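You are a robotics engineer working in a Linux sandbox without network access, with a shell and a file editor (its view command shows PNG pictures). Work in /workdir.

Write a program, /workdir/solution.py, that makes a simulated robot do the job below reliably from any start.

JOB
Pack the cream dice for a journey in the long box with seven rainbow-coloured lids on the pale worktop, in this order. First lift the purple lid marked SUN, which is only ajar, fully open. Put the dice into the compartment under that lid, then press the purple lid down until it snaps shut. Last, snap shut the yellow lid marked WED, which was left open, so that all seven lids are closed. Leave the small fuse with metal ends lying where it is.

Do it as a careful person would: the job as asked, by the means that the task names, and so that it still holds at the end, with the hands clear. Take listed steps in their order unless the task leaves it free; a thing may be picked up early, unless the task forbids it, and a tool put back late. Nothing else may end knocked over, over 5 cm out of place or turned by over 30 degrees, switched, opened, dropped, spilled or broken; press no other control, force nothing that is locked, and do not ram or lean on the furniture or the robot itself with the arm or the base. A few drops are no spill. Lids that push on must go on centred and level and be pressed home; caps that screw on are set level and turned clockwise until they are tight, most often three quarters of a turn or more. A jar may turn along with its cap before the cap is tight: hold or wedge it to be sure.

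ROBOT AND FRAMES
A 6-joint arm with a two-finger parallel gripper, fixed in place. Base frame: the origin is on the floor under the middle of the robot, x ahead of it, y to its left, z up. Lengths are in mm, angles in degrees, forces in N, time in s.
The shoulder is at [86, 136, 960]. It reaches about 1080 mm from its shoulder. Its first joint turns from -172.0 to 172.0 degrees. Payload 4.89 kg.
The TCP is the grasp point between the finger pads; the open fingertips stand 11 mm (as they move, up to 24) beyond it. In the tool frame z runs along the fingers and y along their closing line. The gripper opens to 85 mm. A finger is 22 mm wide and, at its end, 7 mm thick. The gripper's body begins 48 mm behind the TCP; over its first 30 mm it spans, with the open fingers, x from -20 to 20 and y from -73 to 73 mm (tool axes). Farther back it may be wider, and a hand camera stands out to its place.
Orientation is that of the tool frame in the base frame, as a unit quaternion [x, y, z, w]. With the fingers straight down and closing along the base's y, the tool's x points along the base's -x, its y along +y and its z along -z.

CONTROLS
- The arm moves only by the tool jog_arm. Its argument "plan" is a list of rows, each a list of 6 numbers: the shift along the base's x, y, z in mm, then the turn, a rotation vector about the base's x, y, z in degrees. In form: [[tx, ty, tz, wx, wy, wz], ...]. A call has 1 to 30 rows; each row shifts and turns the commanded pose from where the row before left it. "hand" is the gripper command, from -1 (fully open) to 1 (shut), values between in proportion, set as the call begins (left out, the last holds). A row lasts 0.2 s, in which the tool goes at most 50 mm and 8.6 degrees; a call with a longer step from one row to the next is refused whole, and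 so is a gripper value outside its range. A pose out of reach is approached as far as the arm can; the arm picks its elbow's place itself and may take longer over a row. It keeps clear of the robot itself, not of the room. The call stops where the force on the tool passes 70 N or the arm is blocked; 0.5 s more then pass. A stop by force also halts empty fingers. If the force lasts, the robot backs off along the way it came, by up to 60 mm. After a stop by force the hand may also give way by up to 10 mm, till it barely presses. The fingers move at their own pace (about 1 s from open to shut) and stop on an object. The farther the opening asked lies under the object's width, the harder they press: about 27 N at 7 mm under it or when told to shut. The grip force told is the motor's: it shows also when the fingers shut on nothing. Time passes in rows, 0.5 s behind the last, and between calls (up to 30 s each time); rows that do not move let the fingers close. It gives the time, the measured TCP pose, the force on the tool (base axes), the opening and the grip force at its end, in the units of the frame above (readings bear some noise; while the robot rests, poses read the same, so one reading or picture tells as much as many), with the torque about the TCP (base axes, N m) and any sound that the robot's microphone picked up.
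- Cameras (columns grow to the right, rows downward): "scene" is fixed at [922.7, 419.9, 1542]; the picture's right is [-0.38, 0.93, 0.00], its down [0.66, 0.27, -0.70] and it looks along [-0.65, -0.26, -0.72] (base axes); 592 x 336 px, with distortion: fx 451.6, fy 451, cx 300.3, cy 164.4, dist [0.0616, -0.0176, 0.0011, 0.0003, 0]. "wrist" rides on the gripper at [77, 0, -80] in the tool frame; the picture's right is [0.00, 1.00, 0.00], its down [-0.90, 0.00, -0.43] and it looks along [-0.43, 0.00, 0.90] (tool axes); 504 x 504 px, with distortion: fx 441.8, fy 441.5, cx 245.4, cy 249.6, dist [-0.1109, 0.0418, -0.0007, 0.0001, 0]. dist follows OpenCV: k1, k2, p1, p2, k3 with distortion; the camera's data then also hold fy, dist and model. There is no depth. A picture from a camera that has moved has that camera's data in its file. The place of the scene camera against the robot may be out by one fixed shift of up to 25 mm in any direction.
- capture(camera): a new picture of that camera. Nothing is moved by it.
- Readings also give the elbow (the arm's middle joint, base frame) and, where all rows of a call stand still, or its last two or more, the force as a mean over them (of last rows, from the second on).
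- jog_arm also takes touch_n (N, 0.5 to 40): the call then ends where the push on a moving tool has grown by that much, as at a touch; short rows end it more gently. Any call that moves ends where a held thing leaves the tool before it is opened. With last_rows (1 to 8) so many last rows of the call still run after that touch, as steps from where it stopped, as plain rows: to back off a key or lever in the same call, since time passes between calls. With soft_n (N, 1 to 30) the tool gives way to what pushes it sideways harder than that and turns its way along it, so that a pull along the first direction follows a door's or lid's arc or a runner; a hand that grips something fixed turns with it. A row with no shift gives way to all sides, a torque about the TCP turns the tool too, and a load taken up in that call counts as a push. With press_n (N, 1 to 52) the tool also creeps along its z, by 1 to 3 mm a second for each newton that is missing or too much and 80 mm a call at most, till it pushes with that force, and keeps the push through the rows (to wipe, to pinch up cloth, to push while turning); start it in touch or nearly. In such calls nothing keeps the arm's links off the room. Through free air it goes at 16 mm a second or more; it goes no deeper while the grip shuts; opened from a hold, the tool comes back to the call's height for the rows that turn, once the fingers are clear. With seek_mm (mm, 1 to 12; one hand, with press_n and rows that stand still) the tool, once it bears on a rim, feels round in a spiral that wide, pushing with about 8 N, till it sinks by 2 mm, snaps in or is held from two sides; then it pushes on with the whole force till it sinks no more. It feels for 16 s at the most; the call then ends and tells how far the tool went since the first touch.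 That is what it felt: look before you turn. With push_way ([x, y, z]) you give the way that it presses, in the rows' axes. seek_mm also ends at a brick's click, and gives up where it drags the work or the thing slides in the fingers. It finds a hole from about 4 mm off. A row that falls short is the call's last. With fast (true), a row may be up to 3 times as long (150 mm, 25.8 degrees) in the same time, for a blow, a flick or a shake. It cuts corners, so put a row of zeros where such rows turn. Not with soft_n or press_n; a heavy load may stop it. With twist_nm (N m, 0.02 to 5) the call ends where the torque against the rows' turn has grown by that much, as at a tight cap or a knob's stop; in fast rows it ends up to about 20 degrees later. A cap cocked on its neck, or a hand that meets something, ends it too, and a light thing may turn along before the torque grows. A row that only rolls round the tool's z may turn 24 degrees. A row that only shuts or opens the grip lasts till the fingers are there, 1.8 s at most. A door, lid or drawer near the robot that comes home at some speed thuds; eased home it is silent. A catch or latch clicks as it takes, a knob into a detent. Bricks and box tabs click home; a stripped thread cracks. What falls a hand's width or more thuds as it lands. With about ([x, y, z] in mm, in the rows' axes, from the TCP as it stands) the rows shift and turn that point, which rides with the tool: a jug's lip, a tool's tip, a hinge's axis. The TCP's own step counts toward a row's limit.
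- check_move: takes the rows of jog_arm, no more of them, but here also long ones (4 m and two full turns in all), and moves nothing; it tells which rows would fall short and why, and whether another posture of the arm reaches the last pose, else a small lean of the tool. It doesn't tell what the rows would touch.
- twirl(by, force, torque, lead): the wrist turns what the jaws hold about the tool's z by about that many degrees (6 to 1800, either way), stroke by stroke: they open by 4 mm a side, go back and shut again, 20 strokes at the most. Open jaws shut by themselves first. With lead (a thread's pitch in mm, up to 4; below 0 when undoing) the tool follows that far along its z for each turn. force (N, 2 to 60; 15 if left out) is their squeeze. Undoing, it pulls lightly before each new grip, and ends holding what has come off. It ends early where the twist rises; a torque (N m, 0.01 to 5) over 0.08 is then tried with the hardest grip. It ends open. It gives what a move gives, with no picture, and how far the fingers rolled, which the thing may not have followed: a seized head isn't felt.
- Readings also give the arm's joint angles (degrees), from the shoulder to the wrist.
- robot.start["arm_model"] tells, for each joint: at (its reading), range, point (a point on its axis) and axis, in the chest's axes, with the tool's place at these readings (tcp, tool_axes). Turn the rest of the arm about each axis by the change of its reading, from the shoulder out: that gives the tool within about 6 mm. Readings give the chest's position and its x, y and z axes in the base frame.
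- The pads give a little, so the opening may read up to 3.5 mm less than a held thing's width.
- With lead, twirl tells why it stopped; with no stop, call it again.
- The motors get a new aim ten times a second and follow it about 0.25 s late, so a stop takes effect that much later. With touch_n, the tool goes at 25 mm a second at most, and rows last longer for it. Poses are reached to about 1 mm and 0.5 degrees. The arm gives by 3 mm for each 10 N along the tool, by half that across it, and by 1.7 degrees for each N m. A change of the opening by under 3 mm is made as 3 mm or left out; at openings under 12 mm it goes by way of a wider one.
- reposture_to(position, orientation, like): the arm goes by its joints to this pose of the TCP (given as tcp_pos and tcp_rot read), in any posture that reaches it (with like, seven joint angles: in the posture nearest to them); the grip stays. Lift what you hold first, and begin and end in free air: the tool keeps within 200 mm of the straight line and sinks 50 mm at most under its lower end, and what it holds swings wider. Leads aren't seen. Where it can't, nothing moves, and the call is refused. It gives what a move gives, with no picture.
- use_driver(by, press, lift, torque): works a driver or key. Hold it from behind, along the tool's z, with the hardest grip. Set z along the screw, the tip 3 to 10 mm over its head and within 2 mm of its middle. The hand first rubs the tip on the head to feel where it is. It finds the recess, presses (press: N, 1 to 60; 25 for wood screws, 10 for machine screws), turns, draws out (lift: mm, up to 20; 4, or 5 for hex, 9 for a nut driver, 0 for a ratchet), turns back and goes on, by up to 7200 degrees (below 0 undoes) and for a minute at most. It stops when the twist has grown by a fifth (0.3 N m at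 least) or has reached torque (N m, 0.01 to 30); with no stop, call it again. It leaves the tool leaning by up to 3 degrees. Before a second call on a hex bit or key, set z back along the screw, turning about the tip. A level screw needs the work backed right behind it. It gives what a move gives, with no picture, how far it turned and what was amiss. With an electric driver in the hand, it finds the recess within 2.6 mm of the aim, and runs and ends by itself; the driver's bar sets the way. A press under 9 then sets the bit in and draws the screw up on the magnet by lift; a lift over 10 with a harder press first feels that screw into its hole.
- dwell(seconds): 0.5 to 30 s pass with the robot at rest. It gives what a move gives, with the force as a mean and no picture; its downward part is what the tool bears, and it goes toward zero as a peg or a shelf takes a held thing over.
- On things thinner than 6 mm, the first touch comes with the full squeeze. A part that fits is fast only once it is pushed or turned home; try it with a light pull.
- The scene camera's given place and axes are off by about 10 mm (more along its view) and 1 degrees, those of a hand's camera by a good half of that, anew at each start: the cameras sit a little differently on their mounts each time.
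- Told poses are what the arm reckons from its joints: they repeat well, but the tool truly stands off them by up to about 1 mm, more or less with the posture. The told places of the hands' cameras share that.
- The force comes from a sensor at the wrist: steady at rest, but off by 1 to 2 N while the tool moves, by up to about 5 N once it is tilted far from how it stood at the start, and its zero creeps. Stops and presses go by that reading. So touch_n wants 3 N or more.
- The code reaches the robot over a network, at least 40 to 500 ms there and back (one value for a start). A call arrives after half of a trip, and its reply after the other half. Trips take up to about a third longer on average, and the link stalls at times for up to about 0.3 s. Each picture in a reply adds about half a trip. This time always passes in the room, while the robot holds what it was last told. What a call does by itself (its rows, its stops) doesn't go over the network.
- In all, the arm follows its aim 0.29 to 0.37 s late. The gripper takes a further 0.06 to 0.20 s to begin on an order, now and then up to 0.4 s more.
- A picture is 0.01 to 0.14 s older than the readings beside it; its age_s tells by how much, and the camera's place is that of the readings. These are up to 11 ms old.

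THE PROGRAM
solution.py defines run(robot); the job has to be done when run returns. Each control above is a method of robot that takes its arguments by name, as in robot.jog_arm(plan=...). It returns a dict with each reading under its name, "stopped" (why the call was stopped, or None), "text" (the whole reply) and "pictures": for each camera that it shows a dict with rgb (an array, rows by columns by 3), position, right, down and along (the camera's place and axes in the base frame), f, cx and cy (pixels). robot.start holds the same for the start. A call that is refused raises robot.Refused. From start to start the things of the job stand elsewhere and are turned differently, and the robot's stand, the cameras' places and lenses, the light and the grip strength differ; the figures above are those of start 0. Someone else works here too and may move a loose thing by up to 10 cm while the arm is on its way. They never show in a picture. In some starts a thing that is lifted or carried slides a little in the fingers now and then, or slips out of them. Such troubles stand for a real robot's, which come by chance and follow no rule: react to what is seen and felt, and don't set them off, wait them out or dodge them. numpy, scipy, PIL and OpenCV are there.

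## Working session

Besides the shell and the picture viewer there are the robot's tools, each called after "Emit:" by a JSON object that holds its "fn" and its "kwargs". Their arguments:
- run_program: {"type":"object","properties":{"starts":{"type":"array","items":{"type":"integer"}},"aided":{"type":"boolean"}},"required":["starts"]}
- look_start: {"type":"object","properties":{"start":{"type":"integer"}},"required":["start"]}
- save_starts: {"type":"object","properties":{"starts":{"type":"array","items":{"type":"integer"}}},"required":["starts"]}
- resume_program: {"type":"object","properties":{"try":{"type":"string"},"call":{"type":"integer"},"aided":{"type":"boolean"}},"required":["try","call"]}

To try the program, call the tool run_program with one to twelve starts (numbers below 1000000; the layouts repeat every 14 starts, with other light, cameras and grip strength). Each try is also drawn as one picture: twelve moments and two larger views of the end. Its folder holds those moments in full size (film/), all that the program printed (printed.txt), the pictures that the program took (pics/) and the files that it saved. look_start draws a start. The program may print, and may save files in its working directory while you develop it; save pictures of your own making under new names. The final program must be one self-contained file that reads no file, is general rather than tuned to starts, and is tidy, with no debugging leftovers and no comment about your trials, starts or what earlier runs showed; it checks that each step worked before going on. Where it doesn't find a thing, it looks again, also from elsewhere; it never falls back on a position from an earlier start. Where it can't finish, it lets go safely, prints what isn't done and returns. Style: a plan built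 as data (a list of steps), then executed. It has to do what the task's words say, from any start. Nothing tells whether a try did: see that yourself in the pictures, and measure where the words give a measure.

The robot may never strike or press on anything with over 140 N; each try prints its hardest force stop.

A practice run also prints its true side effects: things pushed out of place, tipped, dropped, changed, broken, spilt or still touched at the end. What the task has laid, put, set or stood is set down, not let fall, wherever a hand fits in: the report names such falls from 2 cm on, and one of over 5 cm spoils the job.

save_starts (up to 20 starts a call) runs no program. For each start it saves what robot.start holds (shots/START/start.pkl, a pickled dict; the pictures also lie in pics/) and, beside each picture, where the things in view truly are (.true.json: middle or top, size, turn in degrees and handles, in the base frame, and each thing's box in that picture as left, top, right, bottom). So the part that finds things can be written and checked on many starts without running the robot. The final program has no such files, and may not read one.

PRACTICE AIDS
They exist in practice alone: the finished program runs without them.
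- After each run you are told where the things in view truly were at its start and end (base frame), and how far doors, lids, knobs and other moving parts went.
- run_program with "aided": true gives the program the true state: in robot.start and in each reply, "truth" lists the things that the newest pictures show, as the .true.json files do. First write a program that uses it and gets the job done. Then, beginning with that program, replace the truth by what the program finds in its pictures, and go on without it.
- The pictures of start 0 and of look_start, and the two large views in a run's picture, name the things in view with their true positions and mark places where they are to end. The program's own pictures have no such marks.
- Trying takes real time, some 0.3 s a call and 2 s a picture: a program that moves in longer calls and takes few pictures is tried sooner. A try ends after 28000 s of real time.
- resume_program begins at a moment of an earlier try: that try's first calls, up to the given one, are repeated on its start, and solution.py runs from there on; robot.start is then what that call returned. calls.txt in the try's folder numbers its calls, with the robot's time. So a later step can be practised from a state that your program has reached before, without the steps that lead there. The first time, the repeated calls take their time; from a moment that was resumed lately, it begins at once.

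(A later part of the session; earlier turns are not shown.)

View /workdir/m.png

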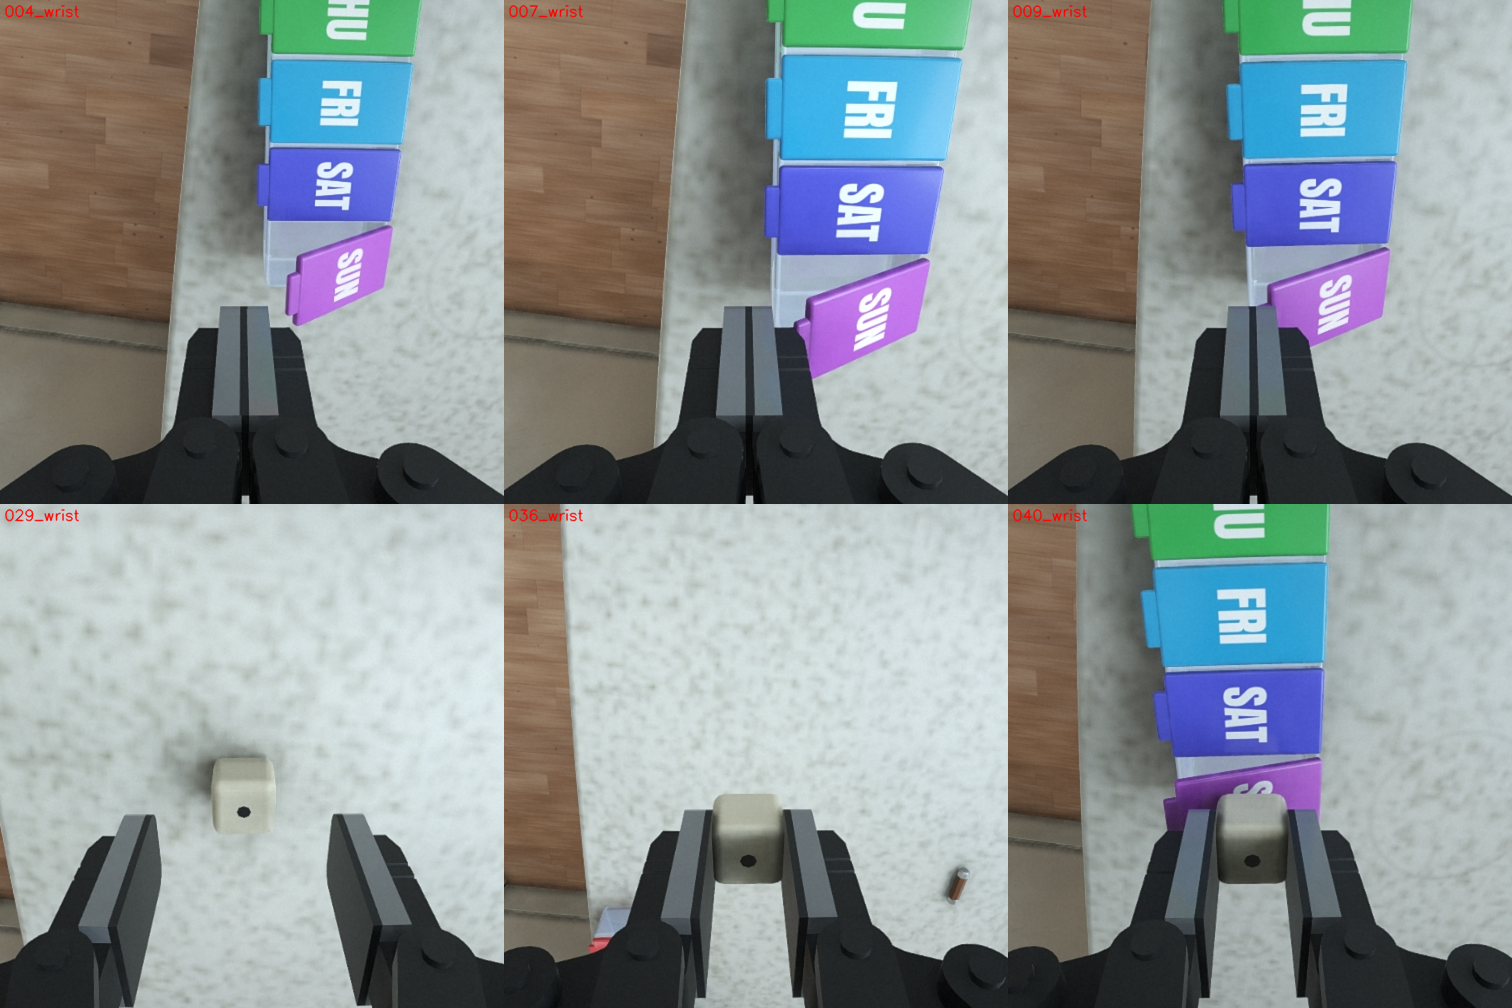

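```bash
cd /workdir; cat > dev/motion.py <<'EOF'
import numpy as np, pickle, json
from scipy.spatial.transform import Rotation as Rot
Z=np.array([0,0,1.])
STD=('t:','tcp_','wrist_','gripper_w','grip_f','joint','elbow','chest')
def down(yaw):
    """tool pointing down, its x (camera side) along the heading yaw"""
    c,s=np.cos(np.radians(yaw)),np.sin(np.radians(yaw))
    return np.array([[c,s,0],[s,-c,0],[0,0,-1.]])
class Arm:
    def __init__(s,robot):
        s.r=robot; s.last=robot.start; s.log=[]; s.cp=s.p; s.cR=s.R
    @property
    def p(s): return np.array(s.last['tcp_pos'],float)
    @property
    def R(s): return Rot.from_quat(s.last['tcp_rot']).as_matrix()
    def jog(s,rows,**k):
        rows=[[float(x) for x in r] for r in rows]
        for i in range(0,len(rows),30):
            s.last=s.r.jog_arm(plan=rows[i:i+30],**k)
            for r in rows[i:i+30]:
                s.cp=s.cp+r[:3]; s.cR=Rot.from_rotvec(np.radians(r[3:])).as_matrix()@s.cR
            if s.last['stopped']:
                s.cp=s.p; break
        l=s.last
        print('t',l['t'],'p',l['tcp_pos'],'err',(s.p-s.cp).round(1),np.degrees(Rot.from_matrix(s.R@s.cR.T).as_rotvec()).round(2),'F',l['wrist_force'],'w',l['gripper_width'],[x for x in l['text'].split('\n') if not x.startswith(STD)])
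        return s.last
    def go(s,p,R=None,step=40,**k):
        R=s.cR if R is None else R
        d=np.array(p)-s.cp; w=np.degrees(Rot.from_matrix(R@s.cR.T).as_rotvec())
        n=int(max(1,np.ceil(np.linalg.norm(d)/step),np.ceil(np.linalg.norm(w)/8)))
        return s.jog([np.r_[d,w]/n]*n,**k)
    def path(s,pts,**k):
        cur=s.cp; rows=[]
        for p in pts: rows.append(np.r_[p-cur,0,0,0]); cur=p
        return s.jog(rows,**k)
    def snap(s,cam='wrist',tag=''):
        r=s.r.capture(camera=cam)
        s.log.append(dict(tag=tag,cam=cam,pic=r['pictures'][cam],p=s.p,R=s.R,w=s.last['gripper_width'],truth=r.get('truth')))
        return r
    def save(s): pickle.dump(s.log,open('log.pkl','wb'))
def thing(r,name):
    for t in r['truth']:
        if t['name']==name: return t
def frame(r):
    c=thing(r,'pill box'); l=thing(r,'morning pill box Sunday lid'); w=thing(r,'morning pill box Wednesday lid')
    u=np.array(l['pivot'])-np.array(w['pivot']); u[2]=0; u/=np.linalg.norm(u); v=np.array([-u[1],u[0],0])
    S=(np.array(c['top'])+np.array(l['pivot'])-21*v)/2; S[2]=910
    return S,u,v,np.degrees(np.arctan2(u[1],u[0]))
EOF
cat dev/motion.py > solution.py; cat >> solution.py <<'EOF'
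def run(robot):
    a=Arm(robot)
    def tell(tag):
        r=a.snap(tag=tag)
        print('   ',tag,[(t['name'][-13:-4],t.get('now',t.get('top',t.get('centre'))),t.get('yaw','')) for t in r['truth'] if any(k in t['name'] for k in('Sunday','Wednes','dice')) or t['name']=='pill box'])
        return r
    S,u,v,yaw=frame(robot.start)
    TIP=23.7
    def P(uu,vv,zz): return S+uu*u+vv*v+zz*Z
    def arc(t,r): return 21-r*np.cos(np.radians(t)), 23+r*np.sin(np.radians(t))
    RB=down(yaw-90); al=np.radians(20)
    RT=Rot.from_rotvec(u*al).as_matrix()@RB
    off=RT@np.array([-11,0,TIP])
    def E(vv,zz): return P(0,vv,zz)-off
    def face(t,d,gap=0):
        vv,zz=arc(t,46); return E(vv+d*np.sin(al)-gap*np.cos(al),zz-d*np.cos(al)-gap*np.sin(al))
    a.go(face(35,-70,5),RT,hand=1); tell('above')
    a.go(face(35,-5,5),step=20); tell('near')
    a.go(face(35,11,5),step=5); tell('beside')
    a.path([face(35,11,2.5),face(35,11,0)]+[face(t,11-3*(t-35)/35) for t in range(40,51,5)]); tell('50')
    a.path([face(t,11-3*(t-35)/35) for t in range(55,71,5)]); tell('70')
    a.path([E(*arc(t,38)) for t in range(75,111,5)]); tell('110')
    for t in (115,120,125,128):
        a.path([E(*arc(t,38))]); tell(str(t))
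    a.go(E(30,100),step=20); r=tell('up')
    S,u,v,yaw=frame(r)
    RA=down(yaw+180)
    a.go(P(0,0,100+TIP),RA,hand=1-2*18/85); r=tell('up')
    a.go(P(0,0,30+TIP),step=20); tell('over')
    for d in ([.5,0,0],[.5,0,0],[.5,0,0],[-.5,0,0],[-.5,0,0],[-.5,0,0],[0,.5,0],[0,.5,0],[0,-.5,0],[0,-.5,0]): a.jog([d+[0,0,0]])
    a.jog([[0]*6]*3)
    for i in range(12):
        r=a.jog([[0,0,-2,0,0,0],[0]*6,[0]*6]); print('tip z',a.p[2]-TIP)
        if i>3: tell('probe')
        if r['wrist_force'][2]>4: break
    a.go(P(0,0,100+TIP),step=20); r=tell('out')
    S,u,v,yaw=frame(r)
    off=RB@np.array([11,0,TIP])
    for uu,t0 in ((0,125),(-104,110)):
        def C(t,r,gap=0,d=0):
            vv,zz=arc(t,r); s,c=np.sin(np.radians(t)),np.cos(np.radians(t))
            return P(uu,vv+2.3*s+gap,zz+2.3*c-d)-off
        a.go(C(t0,46,5,-40),RB,hand=1); tell('behind')
        a.go(C(t0,46,5,10),step=10); tell('behind')
        a.path([C(t,46,0,10-2*(t0-t)/(t0-90)) for t in range(t0,89,-5)]); tell('90')
        a.path([C(t,38) for t in range(85,14,-5)]); tell('15')
        for i in range(24):
            r=a.jog([[0,0,-.7,0,0,0],[0]*6,[0]*6]); print('     tip z',a.p[2]-TIP,thing(r,'morning pill box Sunday lid' if uu==0 else 'morning pill box Wednesday lid')['handles'])
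            if r['wrist_force'][2]>8: break
        tell('pressed')
        a.go(a.cp+90*Z,step=20); tell('done')
    a.save()
EOF
```

```text
(no output)
```

Emit:
{"fn": "run_program", "kwargs": {"starts": [6], "aided": true}}

```text
start 6: the program ran to its end; ended at 120 s after 103 calls; force stops 0; side effects: none; picture: runs/004_start6/film.png
truly, at the start (base frame, mm): morning pill box Sunday lid middle [720.0, 368.0, 947.0], turned to 35.0 degrees (shut 0.0, open 125.0); wooden dice middle [421.0, 393.0, 919.0], turned -84.0 degrees; pill box top [720.0, 365.0, 912.0], turned 8.0 degrees; morning pill box Wednesday lid middle [613.0, 379.0, 954.0], turned to 110.0 degrees (shut 0.0, open 125.0); washing-up sponge middle [370.0, 620.0, 926.0]; washing-up liquid middle [345.0, 730.0, 1022.0], turned -90.0 degrees; thirteen amp fuse middle [520.0, 530.0, 913.0], turned -90.0 degrees; morning pill box Monday lid middle [566.0, 342.0, 934.0], turned to -0.0 degrees (shut 0.0, open 125.0); morning pill box Tuesday lid middle [592.0, 346.0, 934.0], turned to -0.0 degrees (shut 0.0, open 125.0); filter jug funnel middle [520.0, 750.0, 1065.0], turned -90.0 degrees
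truly, at the end (base frame, mm): morning pill box Sunday lid middle [721.0, 365.0, 934.0], turned to -0.0 degrees (shut 0.0, open 125.0); wooden dice middle [421.0, 393.0, 919.0], turned -84.0 degrees; pill box top [721.0, 366.0, 912.0], turned 9.0 degrees; morning pill box Wednesday lid middle [618.0, 350.0, 934.0], turned to -0.0 degrees (shut 0.0, open 125.0); morning pill box Thursday lid middle [644.0, 354.0, 934.0], turned to -0.0 degrees (shut 0.0, open 125.0); morning pill box Tuesday lid middle [592.0, 346.0, 934.0], turned to -0.0 degrees (shut 0.0, open 125.0); morning pill box Friday lid middle [669.0, 358.0, 934.0], turned to -0.0 degrees (shut 0.0, open 125.0); morning pill box Monday lid middle [566.0, 342.0, 934.0], turned to -0.0 degrees (shut 0.0, open 125.0); morning pill box middle [643.0, 355.0, 921.0], turned 9.0 degrees; morning pill box Saturday lid middle [695.0, 362.0, 934.0], turned to -0.0 degrees (shut 0.0, open 125.0); kitchen drawer unit top drawer middle [570.0, 569.0, 772.0], slid to 0.0 (shut 0.0, open 500.0); filter jug middle [520.0, 722.0, 985.0], turned -90.0 degrees
truly, parts that move: morning pill box Sunday lid turns from 0 (shut) to 125 (open) degrees: 35 at the start, -0 to 125 on the way, -0 at the end; morning pill box Wednesday lid turns from 0 (shut) to 125 (open) degrees: 110 at the start, -0 to 110.1 on the way, -0 at the end; morning pill box Monday lid turns from 0 (shut) to 125 (open) degrees: -0 at the start, -0 to -0 on the way, -0 at the end; morning pill box Tuesday lid turns from 0 (shut) to 125 (open) degrees: -0 at the start, -0 to -0 on the way, -0 at the end; morning pill box Saturday lid turns from 0 (shut) to 125 (open) degrees: -0 at the start, -0 to -0 on the way, -0 at the end; morning pill box Friday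 lid turns from 0 (shut) to 125 (open) degrees: -0 at the start, -0 to -0 on the way, -0 at the end; morning pill box Thursday lid turns from 0 (shut) to 125 (open) degrees: -0 at the start, -0 to -0 on the way, -0 at the end; kitchen drawer unit top drawer slides from 0 (shut) to 500 (open) mm: 0 at the start, 0 to 0 on the way, 0 at the end
] [-0.25  0.06 -0.17] F [0.0, -0.1, -0.4] w 0.0 ['mean force: [-0.15, -0.37, -0.54]']
     tip z 939.5999999999999 [[621.0, 328.0, 938.0]]
t 104.2 p [618.0, 346.2, 962.4] err [ 0.3 -0.9 -0.8] [-0.25  0.06 -0.17] F [0.1, -0.2, -0.4] w 0.0 ['mean force: [0.02, -0.12, -0.24]']
     tip z 938.6999999999999 [[621.0, 328.0, 933.0]]
t 105.6 p [618.2, 346.3, 961.5] err [ 0.5 -0.8 -1. ] [-0.25  0.06 -0.17] F [0.0, -0.1, -0.1] w 0.0 ['mean force: [-0.02, -0.04, -0.13]']
     tip z 937.8 [[621.0, 328.0, 933.0]]
t 106.9 p [618.2, 346.3, 961.5] err [ 0.5 -0.8 -0.3] [-0.25  0.06 -0.17] F [-0.2, 0.0, -0.2] w 0.0 ['mean force: [-0.03, -0.04, -0.1]']
     tip z 937.8 [[621.0, 328.0, 933.0]]
t 108.3 p [618.1, 346.4, 960.3] err [ 0.4 -0.7 -0.8] [-0.25  0.06 -0.17] F [-0.3, 0.1, 0.1] w 0.0 ['mean force: [-0.05, -0.02, -0.09]']
     tip z 936.5999999999999 [[621.0, 328.0, 933.0]]
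t 109.6 p [618.1, 346.6, 959.5] err [ 0.4 -0.5 -0.9] [-0.25  0.06 -0.17] F [-0.1, 0.1, 0.0] w 0.0 ['mean force: [0.06, 0.07, 0.04]']
     tip z 935.8 [[621.0, 328.0, 933.0]]
t 111.0 p [618.1, 346.6, 959.5] err [ 0.4 -0.5 -0.2] [-0.25  0.06 -0.17] F [0.1, 0.0, 0.0] w 0.0 ['mean force: [0.04, 0.06, 0.04]']
     tip z 935.8 [[621.0, 328.0, 933.0]]
t 112.3 p [618.1, 346.6, 959.3] err [ 0.4 -0.5  0.3] [-0.16 -0.01 -0.17] F [0.2, 0.1, 2.0] w 0.0 ['mean force: [0.13, -0.05, 1.89]']
     tip z 935.5999999999999 [[621.0, 328.0, 933.0]]
t 113.6 p [618.1, 346.6, 959.2] err [ 0.4 -0.5  0.9] [-0.16 -0.01 -0.17] F [-0.1, -0.1, 4.6] w 0.0 ['mean force: [-0.18, -0.15, 4.58]']
     tip z 935.5 [[621.0, 328.0, 933.0]]
t 115.0 p [618.1, 346.6, 959.2] err [ 0.4 -0.5  1.6] [-0.16 -0.01 -0.17] F [-0.2, -0.1, 4.5] w 0.0 ['mean force: [-0.2, -0.14, 4.66]']
     tip z 935.5 [[621.0, 328.0, 933.0]]
t 116.3 p [618.1, 346.6, 959.2] err [ 0.4 -0.5  2.3] [-0.16 -0.01 -0.17] F [-0.5, -0.3, 6.8] w 0.0 ['mean force: [-0.57, -0.32, 6.78]']
     tip z 935.5 [[621.0, 328.0, 933.0]]
t 117.6 p [618.1, 346.6, 959.1] err [ 0.4 -0.5  2.9] [-0.07 -0.09 -0.17] F [-0.9, -0.6, 8.6] w 0.0 ['mean force: [-0.96, -0.43, 8.72]']
     tip z 935.4 [[621.0, 328.0, 933.0]]
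    pressed [('ox Sunday', -0.0, ''), ('wooden ', [421.0, 393.0, 919.0], -84.0), ('pill', [721.0, 366.0, 912.0], 9.0), ('Wednesday', -0.0, '')]
t 119.6 p [618.1, 346.7, 1045.5] err [ 0.4 -0.4 -0.7] [-0.16 -0.01 -0.17] F [-0.1, 0.3, -0.4] w 0.0 []
    done [('ox Sunday', -0.0, ''), ('wooden ', [421.0, 393.0, 919.0], -84.0), ('pill', [721.0, 366.0, 912.0], 9.0), ('Wednesday', -0.0, '')]
```

```bash
cd /workdir; cut -c1-230 $(ls -d runs/* | tail -1)/printed.txt
```

```text
t 4.2 p [729.3, 302.5, 1042.3] err [0.1 0.5 0.3] [-0.09  0.05 -0.21] F [-0.1, -0.4, -0.4] w 0.0 []
    above [('ox Sunday', 35.0, ''), ('wooden ', [421.0, 393.0, 919.0], -84.0), ('pill', [720.0, 365.0, 912.0], 8.0), ('Wednesday', 110.0, '')]
t 6.8 p [726.2, 323.4, 980.6] err [ 0.2 -0.6 -0.3] [-0.09  0.05 -0.21] F [0.1, -0.4, 0.1] w 0.0 []
    near [('ox Sunday', 35.0, ''), ('wooden ', [421.0, 393.0, 919.0], -84.0), ('pill', [720.0, 365.0, 912.0], 8.0), ('Wednesday', 110.0, '')]
t 8.5 p [725.7, 329.2, 965.4] err [ 0.5 -0.2 -0.4] [-0.09  0.05 -0.21] F [-0.1, -0.3, -0.1] w 0.0 []
    beside [('ox Sunday', 35.0, ''), ('wooden ', [421.0, 393.0, 919.0], -84.0), ('pill', [720.0, 365.0, 912.0], 8.0), ('Wednesday', 110.0, '')]
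t 10.5 p [724.6, 341.2, 977.6] err [ 1.2 -0.5 -0. ] [-0.09  0.05 -0.21] F [-0.1, -0.6, -0.2] w 0.0 []
    50 [('ox Sunday', 49.7, ''), ('wooden ', [421.0, 393.0, 919.0], -84.0), ('pill', [720.0, 365.0, 912.0], 8.0), ('Wednesday', 110.0, '')]
t 12.2 p [722.4, 354.0, 986.5] err [ 0.9 -0.8 -0.7] [-0.09  0.05 -0.21] F [0.0, -0.1, 0.0] w 0.0 []
    70 [('ox Sunday', 69.6, ''), ('wooden ', [421.0, 393.0, 919.0], -84.0), ('pill', [720.0, 365.0, 912.0], 8.0), ('Wednesday', 110.0, '')]
t 14.8 p [718.3, 380.0, 986.6] err [ 0.5 -0.5 -0.6] [-0.09  0.05 -0.21] F [0.3, -0.1, -0.2] w 0.0 []
    110 [('ox Sunday', 111.2, ''), ('wooden ', [421.0, 393.0, 919.0], -84.0), ('pill', [720.0, 365.0, 912.0], 8.0), ('Wednesday', 110.0, '')]
t 15.9 p [718.3, 383.2, 986.0] err [ 1.  -0.3  0.1] [-0.09  0.05 -0.21] F [-0.2, 0.0, -0.2] w 0.0 []
    115 [('ox Sunday', 116.0, ''), ('wooden ', [421.0, 393.0, 919.0], -84.0), ('pill', [720.0, 365.0, 912.0], 8.0), ('Wednesday', 110.0, '')]
t 17.1 p [717.3, 386.0, 984.0] err [ 0.4 -0.4 -0.4] [-0.09  0.05 -0.21] F [0.4, -0.1, 0.2] w 0.0 []
    120 [('ox Sunday', 121.4, ''), ('wooden ', [421.0, 393.0, 919.0], -84.0), ('pill', [720.0, 365.0, 912.0], 8.0), ('Wednesday', 110.0, '')]
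t 18.2 p [717.2, 389.1, 982.1] err [ 0.7 -0.1 -0.5] [-0.09  0.05 -0.21] F [0.3, -0.3, -0.1] w 0.0 []
    125 [('ox Sunday', 125.0, ''), ('wooden ', [421.0, 393.0, 919.0], -84.0), ('pill', [720.0, 365.0, 912.0], 8.0), ('Wednesday', 110.0, '')]
t 19.4 p [716.8, 389.9, 981.3] err [ 0.5 -0.9 -0.2] [-0.09  0.05 -0.21] F [-0.2, -0.4, 0.2] w 0.0 []
    128 [('ox Sunday', 125.0, ''), ('wooden ', [421.0, 393.0, 919.0], -84.0), ('pill', [720.0, 365.0, 912.0], 8.0), ('Wednesday', 110.0, '')]
t 21.0 p [719.3, 376.4, 1028.7] err [ 1.  -0.1  0.2] [-0.09  0.05 -0.21] F [0.3, -0.2, -0.7] w 0.0 []
    up [('ox Sunday', 125.0, ''), ('wooden ', [421.0, 393.0, 919.0], -84.0), ('pill', [720.0, 366.0, 912.0], 9.0), ('Wednesday', 110.0, '')]
t 24.3 p [719.8, 365.5, 1033.6] err [-0.2 -0.6 -0.1] [-0.   -0.   -0.26] F [0.0, 0.1, -0.3] w 18.0 []
    up [('ox Sunday', 125.0, ''), ('wooden ', [421.0, 393.0, 919.0], -84.0), ('pill', [720.0, 366.0, 912.0], 9.0), ('Wednesday', 110.0, '')]
t 26.1 p [719.9, 365.4, 963.3] err [-0.1 -0.7 -0.4] [-0.   -0.   -0.15] F [-0.1, 0.2, 0.6] w 18.0 []
    over [('ox Sunday', 125.0, ''), ('wooden ', [421.0, 393.0, 919.0], -84.0), ('pill', [720.0, 366.0, 912.0], 9.0), ('Wednesday', 110.0, '')]
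t 27.2 p [720.7, 365.8, 963.4] err [ 0.2 -0.3 -0.3] [-0.   -0.   -0.15] F [-0.3, 0.2, 0.3] w 18.0 []
t 28.1 p [720.7, 365.8, 963.4] err [-0.3 -0.3 -0.3] [-0.   -0.   -0.15] F [-0.2, 0.2, 0.2] w 18.0 []
t 29.1 p [722.2, 365.1, 963.5] err [ 0.7 -1.  -0.2] [-0.   -0.   -0.15] F [-0.4, 0.0, 0.1] w 18.0 []
t 30.0 p [721.1, 365.6, 963.4] err [ 0.1 -0.5 -0.3] [-0.   -0.   -0.15] F [-0.2, 0.1, -0.1] w 18.0 []
t 31.0 p [721.2, 365.5, 963.2] err [ 0.7 -0.6 -0.5] [-0.   -0.   -0.15] F [0.1, 0.1, -0.1] w 18.0 []
t 31.9 p [720.1, 365.2, 963.4] err [ 0.1 -0.9 -0.3] [-0.   -0.   -0.15] F [0.1, 0.2, -0.2] w 18.0 []
t 32.9 p [720.2, 365.2, 963.3] err [ 0.2 -1.4 -0.4] [-0.   -0.   -0.15] F [0.1, 0.1, -0.1] w 18.0 []
t 33.8 p [720.0, 366.2, 963.2] err [-0.  -0.9 -0.5] [-0.   -0.   -0.15] F [0.0, 0.3, -0.2] w 18.0 []
t 34.8 p [720.0, 366.2, 963.3] err [-0.  -0.4 -0.4] [-0.   -0.   -0.15] F [-0.2, 0.1, -0.2] w 18.0 []
t 35.7 p [720.4, 365.2, 963.2] err [ 0.4 -0.9 -0.5] [-0.   -0.   -0.15] F [0.1, 0.5, -0.2] w 18.0 []
t 37.0 p [720.4, 365.2, 963.2] err [ 0.4 -0.9 -0.5] [-0.   -0.   -0.15] F [0.3, 0.5, -0.1] w 18.0 ['mean force: [0.11, 0.38, -0.11]']
t 38.4 p [720.4, 365.4, 961.2] err [ 0.4 -0.7 -0.5] [-0.   -0.   -0.15] F [0.2, 0.1, -0.1] w 18.0 ['mean force: [0.25, 0.12, -0.18]']
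tip z 937.5
t 39.7 p [720.2, 365.2, 959.2] err [ 0.2 -0.9 -0.5] [-0.   -0.   -0.15] F [-0.2, -0.2, 0.2] w 18.0 ['mean force: [0.0, -0.08, 0.12]']
tip z 935.5
t 41.1 p [720.3, 365.3, 957.4] err [ 0.3 -0.8 -0.3] [-0.   -0.   -0.15] F [-0.1, -0.2, -0.2] w 18.0 ['mean force: [-0.05, -0.22, -0.34]']
tip z 933.6999999999999
t 42.4 p [720.2, 365.3, 955.9] err [ 0.2 -0.8  0.2] [-0.   -0.   -0.15] F [-0.1, -0.3, 1.5] w 18.0 ['mean force: [-0.17, -0.28, 1.3]']
tip z 932.1999999999999
t 43.8 p [720.2, 365.3, 955.7] err [ 0.2 -0.8  2. ] [ 0.12 -0.11 -0.15] F [-0.9, -0.8, 5.7] w 18.0 ['mean force: [-0.89, -0.69, 5.6]']
tip z 932.0
    probe [('ox Sunday', 125.0, ''), ('wooden ', [421.0, 393.0, 919.0], -84.0), ('pill', [720.0, 366.0, 912.0], 9.0), ('Wednesday', 110.0, '')]
t 45.7 p [720.0, 365.4, 1033.4] err [-0.  -0.7 -0.3] [-0.   -0.   -0.15] F [0.1, 0.0, -0.3] w 18.0 []
    out [('ox Sunday', 125.0, ''), ('wooden ', [421.0, 393.0, 919.0], -84.0), ('pill', [720.0, 366.0, 912.0], 9.0), ('Wednesday', 110.0, '')]
t 49.1 p [710.2, 430.6, 1032.0] err [-0.4 -0.1 -1.1] [-0.25  0.06 -0.01] F [0.1, -0.3, -0.6] w 0.0 []
    behind [('ox Sunday', 125.0, ''), ('wooden ', [421.0, 393.0, 919.0], -84.0), ('pill', [720.0, 366.0, 912.0], 9.0), ('Wednesday', 110.0, '')]
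t 51.0 p [710.4, 430.7, 982.2] err [-0.2  0.  -0.9] [-0.25  0.06 -0.17] F [-0.4, -0.4, 0.2] w 0.0 []
    behind [('ox Sunday', 125.0, ''), ('wooden ', [421.0, 393.0, 919.0], -84.0), ('pill', [720.0, 366.0, 912.0], 9.0), ('Wednesday', 110.0, '')]
t 53.6 p [714.7, 399.6, 993.8] err [-0.4 -0.5 -0.9] [-0.16 -0.01 -0.17] F [0.1, 0.0, -0.3] w 0.0 []
    90 [('ox Sunday', 89.8, ''), ('wooden ', [421.0, 393.0, 919.0], -84.0), ('pill', [720.0, 366.0, 912.0], 9.0), ('Wednesday', 110.0, '')]
t 57.6 p [720.4, 361.8, 967.5] err [-0.2 -0.2 -1.3] [-0.25  0.06 -0.17] F [-0.2, 0.0, 0.6] w 0.0 []
    15 [('ox Sunday', 13.0, ''), ('wooden ', [421.0, 393.0, 919.0], -84.0), ('pill', [720.0, 366.0, 912.0], 9.0), ('Wednesday', 110.1, '')]
t 59.1 p [720.2, 361.7, 966.7] err [-0.4 -0.3 -1.4] [-0.25  0.06 -0.17] F [0.0, -0.1, 0.5] w 0.0 ['mean force: [0.02, -0.08, 0.45]']
     tip z 943.0 [[724.0, 344.0, 942.0]]
t 60.5 p [720.2, 361.7, 966.7] err [-0.4 -0.3 -0.7] [-0.25  0.06 -0.17] F [0.0, -0.1, 0.4] w 0.0 ['mean force: [0.01, -0.09, 0.46]']
     tip z 943.0 [[724.0, 344.0, 942.0]]
t 61.8 p [720.0, 362.0, 965.8] err [-0.6 -0.  -0.9] [-0.25  0.06 -0.17] F [-0.1, -0.1, 0.3] w 0.0 ['mean force: [-0.02, -0.09, 0.29]']
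     tip z 942.0999999999999 [[724.0, 344.0, 941.0]]
t 63.1 p [720.2, 361.8, 964.6] err [-0.4 -0.2 -1.4] [-0.25  0.06 -0.17] F [-0.2, -0.3, 0.2] w 0.0 ['mean force: [-0.2, -0.1, 0.24]']
     tip z 940.9 [[724.0, 344.0, 939.0]]
t 64.5 p [720.2, 361.8, 964.6] err [-0.4 -0.2 -0.7] [-0.25  0.06 -0.17] F [-0.2, 0.0, 0.2] w 0.0 ['mean force: [-0.24, -0.14, 0.28]']
     tip z 940.9 [[724.0, 344.0, 939.0]]
t 65.8 p [720.3, 361.9, 963.7] err [-0.3 -0.1 -0.9] [-0.25  0.06 -0.17] F [-0.3, -0.2, 0.0] w 0.0 ['mean force: [-0.16, -0.13, 0.08]']
     tip z 940.0 [[724.0, 344.0, 938.0]]
t 67.2 p [720.1, 361.7, 962.5] err [-0.5 -0.3 -1.4] [-0.25  0.06 -0.17] F [-0.1, -0.1, 0.0] w 0.0 ['mean force: [-0.03, -0.08, 0.05]']
     tip z 938.8 [[724.0, 343.0, 933.0]]
t 68.5 p [720.1, 361.7, 962.5] err [-0.5 -0.3 -0.7] [-0.25  0.06 -0.17] F [-0.1, -0.1, 0.2] w 0.0 ['mean force: [-0.03, -0.1, 0.11]']
     tip z 938.8 [[724.0, 343.0, 933.0]]
t 69.8 p [720.1, 361.8, 961.7] err [-0.5 -0.2 -0.8] [-0.25  0.06 -0.17] F [0.2, -0.1, -0.1] w 0.0 ['mean force: [0.26, -0.1, -0.08]']
     tip z 938.0 [[724.0, 343.0, 933.0]]
t 71.2 p [720.2, 361.7, 960.6] err [-0.4 -0.3 -1.2] [-0.25  0.06 -0.17] F [-0.1, -0.1, -0.2] w 0.0 ['mean force: [0.06, -0.11, -0.07]']
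     tip z 936.9 [[724.0, 343.0, 933.0]]
t 72.5 p [720.2, 361.8, 960.7] err [-0.4 -0.2 -0.4] [-0.25  0.06 -0.17] F [0.0, -0.1, -0.1] w 0.0 ['mean force: [0.03, -0.12, -0.08]']
     tip z 937.0 [[724.0, 343.0, 933.0]]
t 73.9 p [720.2, 361.8, 959.8] err [-0.4 -0.2 -0.6] [-0.25  0.06 -0.17] F [0.3, 0.1, -0.2] w 0.0 ['mean force: [0.25, -0.02, -0.19]']
     tip z 936.0999999999999 [[724.0, 343.0, 933.0]]
t 75.2 p [720.2, 361.7, 959.4] err [-0.4 -0.3 -0.3] [-0.16 -0.01 -0.17] F [0.1, 0.1, 1.4] w 0.0 ['mean force: [0.09, -0.01, 1.15]']
     tip z 935.6999999999999 [[724.0, 343.0, 933.0]]
t 76.6 p [720.8, 362.0, 959.2] err [ 0.2 -0.   0.2] [-0.25  0.06 -0.17] F [-1.1, -0.5, 2.5] w 0.0 ['mean force: [-1.25, -0.55, 2.35]']
     tip z 935.5 [[724.0, 344.0, 933.0]]
t 77.9 p [720.8, 362.0, 959.1] err [ 0.2 -0.   0.8] [-0.16 -0.01 -0.17] F [-0.5, -0.1, 4.2] w 0.0 ['mean force: [-0.49, -0.2, 4.23]']
     tip z 935.4 [[724.0, 344.0, 933.0]]
t 79.2 p [720.8, 362.0, 959.1] err [ 0.2 -0.   1.5] [-0.16 -0.01 -0.17] F [-0.6, -0.1, 4.3] w 0.0 ['mean force: [-0.44, -0.16, 4.19]']
     tip z 935.4 [[724.0, 344.0, 933.0]]
t 80.6 p [720.8, 362.0, 959.1] err [ 0.2 -0.   2.2] [-0.16 -0.01 -0.17] F [-0.6, -0.1, 6.1] w 0.0 ['mean force: [-0.69, -0.26, 6.14]']
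     tip z 935.4 [[724.0, 344.0, 933.0]]
t 81.9 p [720.8, 362.0, 959.0] err [ 0.2 -0.   2.8] [-0.07 -0.09 -0.17] F [-0.7, -0.3, 8.2] w 0.0 ['mean force: [-0.94, -0.32, 8.01]']
     tip z 935.3 [[724.0, 344.0, 933.0]]
    pressed [('ox Sunday', -0.0, ''), ('wooden ', [421.0, 393.0, 919.0], -84.0), ('pill', [721.0, 366.0, 912.0], 9.0), ('Wednesday', 110.1, '')]
t 83.9 p [720.5, 362.0, 1045.0] err [-0.1 -0.  -1.2] [-0.16 -0.01 -0.17] F [0.0, -0.1, -0.9] w 0.0 []
    done [('ox Sunday', -0.0, ''), ('wooden ', [421.0, 393.0, 919.0], -84.0), ('pill', [721.0, 366.0, 912.0], 9.0), ('Wednesday', 110.1, '')]
t 85.4 p [609.4, 405.4, 1038.1] err [ 0.2 -0.  -1. ] [-0.31 -0.19 -0.17] F [0.0, -0.4, -0.2] w 0.0 []
    behind [('ox Sunday', -0.0, ''), ('wooden ', [421.0, 393.0, 919.0], -84.0), ('pill', [721.0, 366.0, 912.0], 9.0), ('Wednesday', 110.1, '')]
t 87.4 p [609.2, 405.2, 988.3] err [ 0.  -0.2 -0.8] [-0.25  0.06 -0.17] F [-0.3, 0.1, 0.1] w 0.0 []
    behind [('ox Sunday', -0.0, ''), ('wooden ', [421.0, 393.0, 919.0], -84.0), ('pill', [721.0, 366.0, 912.0], 9.0), ('Wednesday', 110.1, '')]
t 89.3 p [612.0, 385.1, 993.6] err [-0.2  0.  -1.1] [-0.25  0.06 -0.17] F [0.3, 0.5, -0.3] w 0.0 []
    90 [('ox Sunday', -0.0, ''), ('wooden ', [421.0, 393.0, 919.0], -84.0), ('pill', [721.0, 366.0, 912.0], 9.0), ('Wednesday', 90.7, '')]
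t 93.3 p [618.0, 346.5, 968.0] err [ 0.3 -0.6 -0.8] [-0.25  0.06 -0.17] F [0.2, 0.1, -0.2] w 0.0 []
    15 [('ox Sunday', -0.0, ''), ('wooden ', [421.0, 393.0, 919.0], -84.0), ('pill', [721.0, 366.0, 912.0], 9.0), ('Wednesday', 13.6, '')]
t 94.8 p [618.2, 346.4, 967.3] err [ 0.5 -0.7 -0.8] [-0.25  0.06 -0.17] F [0.0, 0.0, -0.3] w 0.0 ['mean force: [0.05, 0.04, -0.32]']
     tip z 943.5999999999999 [[621.0, 329.0, 942.0]]
t 96.2 p [618.1, 346.4, 966.2] err [ 0.4 -0.7 -1.2] [-0.25  0.06 -0.17] F [-0.1, 0.1, -0.3] w 0.0 ['mean force: [-0.01, 0.0, -0.26]']
     tip z 942.5 [[621.0, 329.0, 941.0]]
t 97.5 p [618.1, 346.4, 966.3] err [ 0.4 -0.7 -0.4] [-0.25  0.06 -0.17] F [-0.3, -0.2, -0.4] w 0.0 ['mean force: [-0.08, -0.05, -0.2]']
     tip z 942.5999999999999 [[621.0, 329.0, 941.0]]
t 98.9 p [618.1, 346.4, 965.3] err [ 0.4 -0.7 -0.7] [-0.25  0.06 -0.17] F [-0.4, -0.3, -0.1] w 0.0 ['mean force: [-0.23, -0.25, 0.05]']
     tip z 941.5999999999999 [[621.0, 329.0, 940.0]]
t 100.2 p [618.0, 346.2, 964.6] err [ 0.3 -0.9 -0.7] [-0.25  0.06 -0.17] F [0.0, -0.3, -0.4] w 0.0 ['mean force: [-0.06, -0.34, -0.15]']
     tip z 940.9 [[621.0, 329.0, 939.0]]
t 101.6 p [618.2, 346.3, 963.2] err [ 0.5 -0.8 -1.4] [-0.25  0.06 -0.17] F [-0.1, -0.3, -0.7] w 0.0 ['mean force: [-0.11, -0.38, -0.39]']
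     tip z 939.5 [[621.0, 328.0, 938.0]]
t 102.9 p [618.2, 346.3, 963.3] err [ 0.5 -0.8 -0.6] [-0.25  0.06 -0.17] F [0.0, -0.1, -0.4] w 0.0 ['mean force: [-0.15, -0.37, -0.54]']
     tip z 939.5999999999999 [[621.0, 328.0, 938.0]]
t 104.2 p [618.0, 346.2, 962.4] err [ 0.3 -0.9 -0.8] [-0.25  0.06 -0.17] F [0.1, -0.2, -0.4] w 0.0 ['mean force: [0.02, -0.12, -0.24]']
     tip z 938.6999999999999 [[621.0, 328.0, 933.0]]
t 105.6 p [618.2, 346.3, 961.5] err [ 0.5 -0.8 -1. ] [-0.25  0.06 -0.17] F [0.0, -0.1, -0.1] w 0.0 ['mean force: [-0.02, -0.04, -0.13]']
     tip z 937.8 [[621.0, 328.0, 933.0]]
t 106.9 p [618.2, 346.3, 961.5] err [ 0.5 -0.8 -0.3] [-0.25  0.06 -0.17] F [-0.2, 0.0, -0.2] w 0.0 ['mean force: [-0.03, -0.04, -0.1]']
     tip z 937.8 [[621.0, 328.0, 933.0]]
t 108.3 p [618.1, 346.4, 960.3] err [ 0.4 -0.7 -0.8] [-0.25  0.06 -0.17] F [-0.3, 0.1, 0.1] w 0.0 ['mean force: [-0.05, -0.02, -0.09]']
     tip z 936.5999999999999 [[621.0, 328.0, 933.0]]
t 109.6 p [618.1, 346.6, 959.5] err [ 0.4 -0.5 -0.9] [-0.25  0.06 -0.17] F [-0.1, 0.1, 0.0] w 0.0 ['mean force: [0.06, 0.07, 0.04]']
     tip z 935.8 [[621.0, 328.0, 933.0]]
t 111.0 p [618.1, 346.6, 959.5] err [ 0.4 -0.5 -0.2] [-0.25  0.06 -0.17] F [0.1, 0.0, 0.0] w 0.0 ['mean force: [0.04, 0.06, 0.04]']
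     tip z 935.8 [[621.0, 328.0, 933.0]]
t 112.3 p [618.1, 346.6, 959.3] err [ 0.4 -0.5  0.3] [-0.16 -0.01 -0.17] F [0.2, 0.1, 2.0] w 0.0 ['mean force: [0.13, -0.05, 1.89]']
     tip z 935.5999999999999 [[621.0, 328.0, 933.0]]
t 113.6 p [618.1, 346.6, 959.2] err [ 0.4 -0.5  0.9] [-0.16 -0.01 -0.17] F [-0.1, -0.1, 4.6] w 0.0 ['mean force: [-0.18, -0.15, 4.58]']
     tip z 935.5 [[621.0, 328.0, 933.0]]
t 115.0 p [618.1, 346.6, 959.2] err [ 0.4 -0.5  1.6] [-0.16 -0.01 -0.17] F [-0.2, -0.1, 4.5] w 0.0 ['mean force: [-0.2, -0.14, 4.66]']
     tip z 935.5 [[621.0, 328.0, 933.0]]
t 116.3 p [618.1, 346.6, 959.2] err [ 0.4 -0.5  2.3] [-0.16 -0.01 -0.17] F [-0.5, -0.3, 6.8] w 0.0 ['mean force: [-0.57, -0.32, 6.78]']
     tip z 935.5 [[621.0, 328.0, 933.0]]
t 117.6 p [618.1, 346.6, 959.1] err [ 0.4 -0.5  2.9] [-0.07 -0.09 -0.17] F [-0.9, -0.6, 8.6] w 0.0 ['mean force: [-0.96, -0.43, 8.72]']
     tip z 935.4 [[621.0, 328.0, 933.0]]
    pressed [('ox Sunday', -0.0, ''), ('wooden ', [421.0, 393.0, 919.0], -84.0), ('pill', [721.0, 366.0, 912.0], 9.0), ('Wednesday', -0.0, '')]
t 119.6 p [618.1, 346.7, 1045.5] err [ 0.4 -0.4 -0.7] [-0.16 -0.01 -0.17] F [-0.1, 0.3, -0.4] w 0.0 []
    done [('ox Sunday', -0.0, ''), ('wooden ', [421.0, 393.0, 919.0], -84.0), ('pill', [721.0, 366.0, 912.0], 9.0), ('Wednesday', -0.0, '')]
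```

```bash
cd /workdir; sed -n 20,30p runs/004_start6/calls.txt; cat dev/motion.py > solution.py; cat >> solution.py <<'EOF'
def run(robot):
    a=Arm(robot)
    r=a.snap()
    S,u,v,yaw=frame(r); print(S,yaw)
    u=np.array([np.cos(np.radians(8.6)),np.sin(np.radians(8.6)),0]); v=np.cross(Z,u); yaw=8.6
    TIP=23.7
    def P(uu,vv,zz): return S+uu*u+vv*v+zz*Z
    RA=down(yaw+180)
    for uu,vv in [(x,0) for x in (-2,-1.3,-.6,0,.6,1.3,2)]:
        a.go(P(uu,vv,27+TIP),RA,hand=1-2*18/85,step=10)
        r=a.go(P(uu,vv,8+TIP),step=2,touch_n=3)
        print('PROBE',uu,vv,'at',((a.p-S)@np.array([u,v,Z]).T-[0,0,TIP]).round(1),r['wrist_torque'],thing(r,'pill box'))
        a.snap()
        a.go(a.cp*[1,1,0]+(910+27+TIP)*Z,step=10)
    a.save()
EOF
```

```text
20 19.5 s capture
21 21.0 s jog_arm
22 21.1 s capture
23 24.3 s jog_arm
24 24.5 s capture
25 26.1 s jog_arm
26 26.2 s capture
27 27.2 s jog_arm
28 28.1 s jog_arm
29 29.1 s jog_arm
30 30.0 s jog_arm
```

Emit:
{"fn": "resume_program", "kwargs": {"try": "runs/004_start6", "call": 25, "aided": true}}

```text
start 6: the program ran to its end; ended at 56 s after 29 calls; force stops 0; side effects: none; picture: runs/005_start6/film.png
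truly, at the start (base frame, mm): morning pill box Sunday lid middle [720.0, 368.0, 947.0], turned to 35.0 degrees (shut 0.0, open 125.0); wooden dice middle [421.0, 393.0, 919.0], turned -84.0 degrees; pill box top [720.0, 365.0, 912.0], turned 8.0 degrees; morning pill box Wednesday lid middle [613.0, 379.0, 954.0], turned to 110.0 degrees (shut 0.0, open 125.0); washing-up sponge middle [370.0, 620.0, 926.0]; washing-up liquid middle [345.0, 730.0, 1022.0], turned -90.0 degrees; thirteen amp fuse middle [520.0, 530.0, 913.0], turned -90.0 degrees; morning pill box Monday lid middle [566.0, 342.0, 934.0], turned to -0.0 degrees (shut 0.0, open 125.0); morning pill box Tuesday lid middle [592.0, 346.0, 934.0], turned to -0.0 degrees (shut 0.0, open 125.0); filter jug funnel middle [520.0, 750.0, 1065.0], turned -90.0 degrees
truly, at the end (base frame, mm): morning pill box Sunday lid middle [716.0, 401.0, 951.0], turned to 125.0 degrees (shut 0.0, open 125.0); wooden dice middle [421.0, 393.0, 919.0], turned -84.0 degrees; pill box top [722.0, 368.0, 912.0], turned 9.0 degrees; morning pill box Wednesday lid middle [614.0, 381.0, 954.0], turned to 110.1 degrees (shut 0.0, open 125.0); morning pill box Saturday lid middle [696.0, 363.0, 934.0], turned to -0.0 degrees (shut 0.0, open 125.0); morning pill box Friday lid middle [670.0, 359.0, 934.0], turned to -0.0 degrees (shut 0.0, open 125.0); morning pill box Thursday lid middle [645.0, 355.0, 934.0], turned to -0.0 degrees (shut 0.0, open 125.0); morning pill box middle [645.0, 356.0, 921.0], turned 9.0 degrees; morning pill box Tuesday lid middle [593.0, 347.0, 934.0], turned to -0.0 degrees (shut 0.0, open 125.0); morning pill box Monday lid middle [568.0, 343.0, 934.0], turned to -0.0 degrees (shut 0.0, open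 125.0); kitchen drawer unit top drawer middle [570.0, 569.0, 772.0], slid to 0.0 (shut 0.0, open 500.0); filter jug middle [520.0, 722.0, 985.0], turned -90.0 degrees; kitchen drawer unit second drawer middle [570.0, 567.0, 610.0], slid to 0.0 (shut 0.0, open 500.0); washing-up sponge middle [370.0, 620.0, 926.0]; filter jug funnel middle [520.0, 750.0, 1065.0], turned -90.0 degrees; kettle base middle [1006.0, 713.0, 921.0], turned 110.0 degrees
truly, parts that move: morning pill box Sunday lid turns from 0 (shut) to 125 (open) degrees: 35 at the start, 35 to 125 on the way, 125 at the end; morning pill box Wednesday lid turns from 0 (shut) to 125 (open) degrees: 110 at the start, 110 to 110.1 on the way, 110.1 at the end; morning pill box Monday lid turns from 0 (shut) to 125 (open) degrees: -0 at the start, -0 to -0 on the way, -0 at the end; morning pill box Tuesday lid turns from 0 (shut) to 125 (open) degrees: -0 at the start, -0 to -0 on the way, -0 at the end; morning pill box Saturday lid turns from 0 (shut) to 125 (open) degrees: -0 at the start, -0 to -0 on the way, -0 at the end; morning pill box Friday lid turns from 0 (shut) to 125 (open) degrees: -0 at the start, -0 to -0 on the way, -0 at the end; morning pill box Thursday lid turns from 0 (shut) to 125 (open) degrees: -0 at the start, -0 to -0 on the way, -0 at the end; kitchen drawer unit top drawer slides from 0 (shut) to 500 (open) mm: 0 at the start, 0 to 0 on the way, 0 at the end
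ar along as the tool got"]
PROBE -0.6 0 at [-1.1  0.3 16.6] [0.0, -0.01, -0.01] {'name': 'pill box', 'top': [720.0, 367.0, 912.0], 'size': [18.0, 32.0], 'yaw': 9.0}
t 39.2 p [718.9, 365.9, 960.5] err [ 0.  -0.3 -0.2] [0. 0. 0.] F [0.2, -0.4, -0.5] w 18.0 []
t 40.1 p [720.0, 366.3, 960.2] err [-0.   0.2 -0.5] [0. 0. 0.] F [0.1, -0.2, -0.5] w 18.0 []
t 42.3 p [720.1, 366.2, 950.2] err [0. 0. 0.] [-0.01  0.11  0.  ] F [-0.1, -0.3, -0.3] w 18.0 ["stopped in row 8: the force on the tool changed by as much as was asked; the commanded pose now lies on the row's line, as far along as the tool got"]
PROBE 0 0 at [ 0.1  0.1 16.5] [0.06, 0.01, 0.0] {'name': 'pill box', 'top': [721.0, 367.0, 912.0], 'size': [18.0, 32.0], 'yaw': 9.0}
t 43.7 p [720.1, 366.2, 960.7] err [0. 0. 0.] [0. 0. 0.] F [-0.3, -0.2, -0.6] w 18.0 []
t 44.6 p [720.1, 366.2, 960.5] err [-0.5  0.  -0.2] [0. 0. 0.] F [-0.5, -0.3, -0.7] w 18.0 []
t 46.3 p [720.6, 366.4, 955.6] err [0. 0. 0.] [0. 0. 0.] F [-0.3, -0.3, -0.4] w 18.0 ["stopped in row 5: the force on the tool changed by as much as was asked; the commanded pose now lies on the row's line, as far along as the tool got"]
PROBE 0.6 0 at [ 0.6  0.2 21.9] [0.04, -0.04, -0.01] {'name': 'pill box', 'top': [721.0, 368.0, 912.0], 'size': [18.0, 32.0], 'yaw': 9.0}
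t 47.4 p [720.6, 366.5, 961.2] err [0.  0.1 0.5] [0. 0. 0.] F [-0.3, 0.2, -0.3] w 18.0 []
t 48.4 p [720.5, 366.5, 960.9] err [-0.8  0.2  0.2] [0. 0. 0.] F [-0.3, 0.0, -0.2] w 18.0 []
t 50.6 p [721.3, 366.3, 950.1] err [0. 0. 0.] [-0.01  0.11  0.  ] F [0.6, 0.4, 0.1] w 18.0 ["stopped in row 8: the force on the tool changed by as much as was asked; the commanded pose now lies on the row's line, as far along as the tool got"]
PROBE 1.3 0 at [ 1.3 -0.  16.4] [-0.04, 0.09, 0.0] {'name': 'pill box', 'top': [722.0, 368.0, 912.0], 'size': [18.0, 32.0], 'yaw': 9.0}
t 52.0 p [721.5, 366.2, 961.1] err [ 0.2 -0.1  0.4] [0. 0. 0.] F [0.0, 0.2, -0.9] w 18.0 []
t 52.9 p [721.4, 366.2, 960.9] err [-0.6 -0.2  0.2] [0. 0. 0.] F [-0.1, 0.0, -1.0] w 18.0 []
t 54.6 p [721.5, 366.5, 955.8] err [0. 0. 0.] [0. 0. 0.] F [-0.1, -0.1, 0.2] w 18.0 ["stopped in row 5: the force on the tool changed by as much as was asked; the commanded pose now lies on the row's line, as far along as the tool got"]
PROBE 2 0 at [ 1.5  0.2 22.1] [0.0, 0.04, 0.0] {'name': 'pill box', 'top': [722.0, 368.0, 912.0], 'size': [18.0, 32.0], 'yaw': 9.0}
t 55.7 p [721.8, 366.3, 960.9] err [ 0.3 -0.2  0.2] [0. 0. 0.] F [-0.1, -0.4, -0.2] w 18.0 []
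```

```bash
cd /workdir; grep PROBE $(ls -d runs/* | tail -1)/printed.txt | cut -c1-200
```

```text
PROBE -2 0 at [-2.1  0.1 22.3] [0.0, 0.03, -0.01] {'name': 'pill box', 'top': [720.0, 366.0, 912.0], 'size': [18.0, 32.0], 'yaw': 9.0}
PROBE -1.3 0 at [-0.6 -0.8 16.3] [0.06, 0.03, 0.02] {'name': 'pill box', 'top': [720.0, 366.0, 912.0], 'size': [18.0, 32.0], 'yaw': 9.0}
PROBE -0.6 0 at [-1.1  0.3 16.6] [0.0, -0.01, -0.01] {'name': 'pill box', 'top': [720.0, 367.0, 912.0], 'size': [18.0, 32.0], 'yaw': 9.0}
PROBE 0 0 at [ 0.1  0.1 16.5] [0.06, 0.01, 0.0] {'name': 'pill box', 'top': [721.0, 367.0, 912.0], 'size': [18.0, 32.0], 'yaw': 9.0}
PROBE 0.6 0 at [ 0.6  0.2 21.9] [0.04, -0.04, -0.01] {'name': 'pill box', 'top': [721.0, 368.0, 912.0], 'size': [18.0, 32.0], 'yaw': 9.0}
PROBE 1.3 0 at [ 1.3 -0.  16.4] [-0.04, 0.09, 0.0] {'name': 'pill box', 'top': [722.0, 368.0, 912.0], 'size': [18.0, 32.0], 'yaw': 9.0}
PROBE 2 0 at [ 1.5  0.2 22.1] [0.0, 0.04, 0.0] {'name': 'pill box', 'top': [722.0, 368.0, 912.0], 'size': [18.0, 32.0], 'yaw': 9.0}
```

Emit:
{"fn": "save_starts", "kwargs": {"starts": [14,15,16,17,18,19,20,21,22,23,24,25,26,27,28,29,30,31,32,33]}}

```text
shots/14: start.pkl, pics/000_scene.true.json, pics/000_wrist.true.json
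shots/15: start.pkl, pics/000_scene.true.json, pics/000_wrist.true.json
shots/16: start.pkl, pics/000_scene.true.json, pics/000_wrist.true.json
shots/17: start.pkl, pics/000_scene.true.json, pics/000_wrist.true.json
shots/18: start.pkl, pics/000_scene.true.json, pics/000_wrist.true.json
shots/19: start.pkl, pics/000_scene.true.json, pics/000_wrist.true.json
shots/20: start.pkl, pics/000_scene.true.json, pics/000_wrist.true.json
shots/21: start.pkl, pics/000_scene.true.json, pics/000_wrist.true.json
shots/22: start.pkl, pics/000_scene.true.json, pics/000_wrist.true.json
shots/23: start.pkl, pics/000_scene.true.json, pics/000_wrist.true.json
shots/24: start.pkl, pics/000_scene.true.json, pics/000_wrist.true.json
shots/25: start.pkl, pics/000_scene.true.json, pics/000_wrist.true.json
shots/26: start.pkl, pics/000_scene.true.json, pics/000_wrist.true.json
shots/27: start.pkl, pics/000_scene.true.json, pics/000_wrist.true.json
shots/28: start.pkl, pics/000_scene.true.json, pics/000_wrist.true.json
shots/29: start.pkl, pics/000_scene.true.json, pics/000_wrist.true.json
shots/30: start.pkl, pics/000_scene.true.json, pics/000_wrist.true.json
shots/31: start.pkl, pics/000_scene.true.json, pics/000_wrist.true.json
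shots/32: start.pkl, pics/000_scene.true.json, pics/000_wrist.true.json
shots/33: start.pkl, pics/000_scene.true.json, pics/000_wrist.true.json
```

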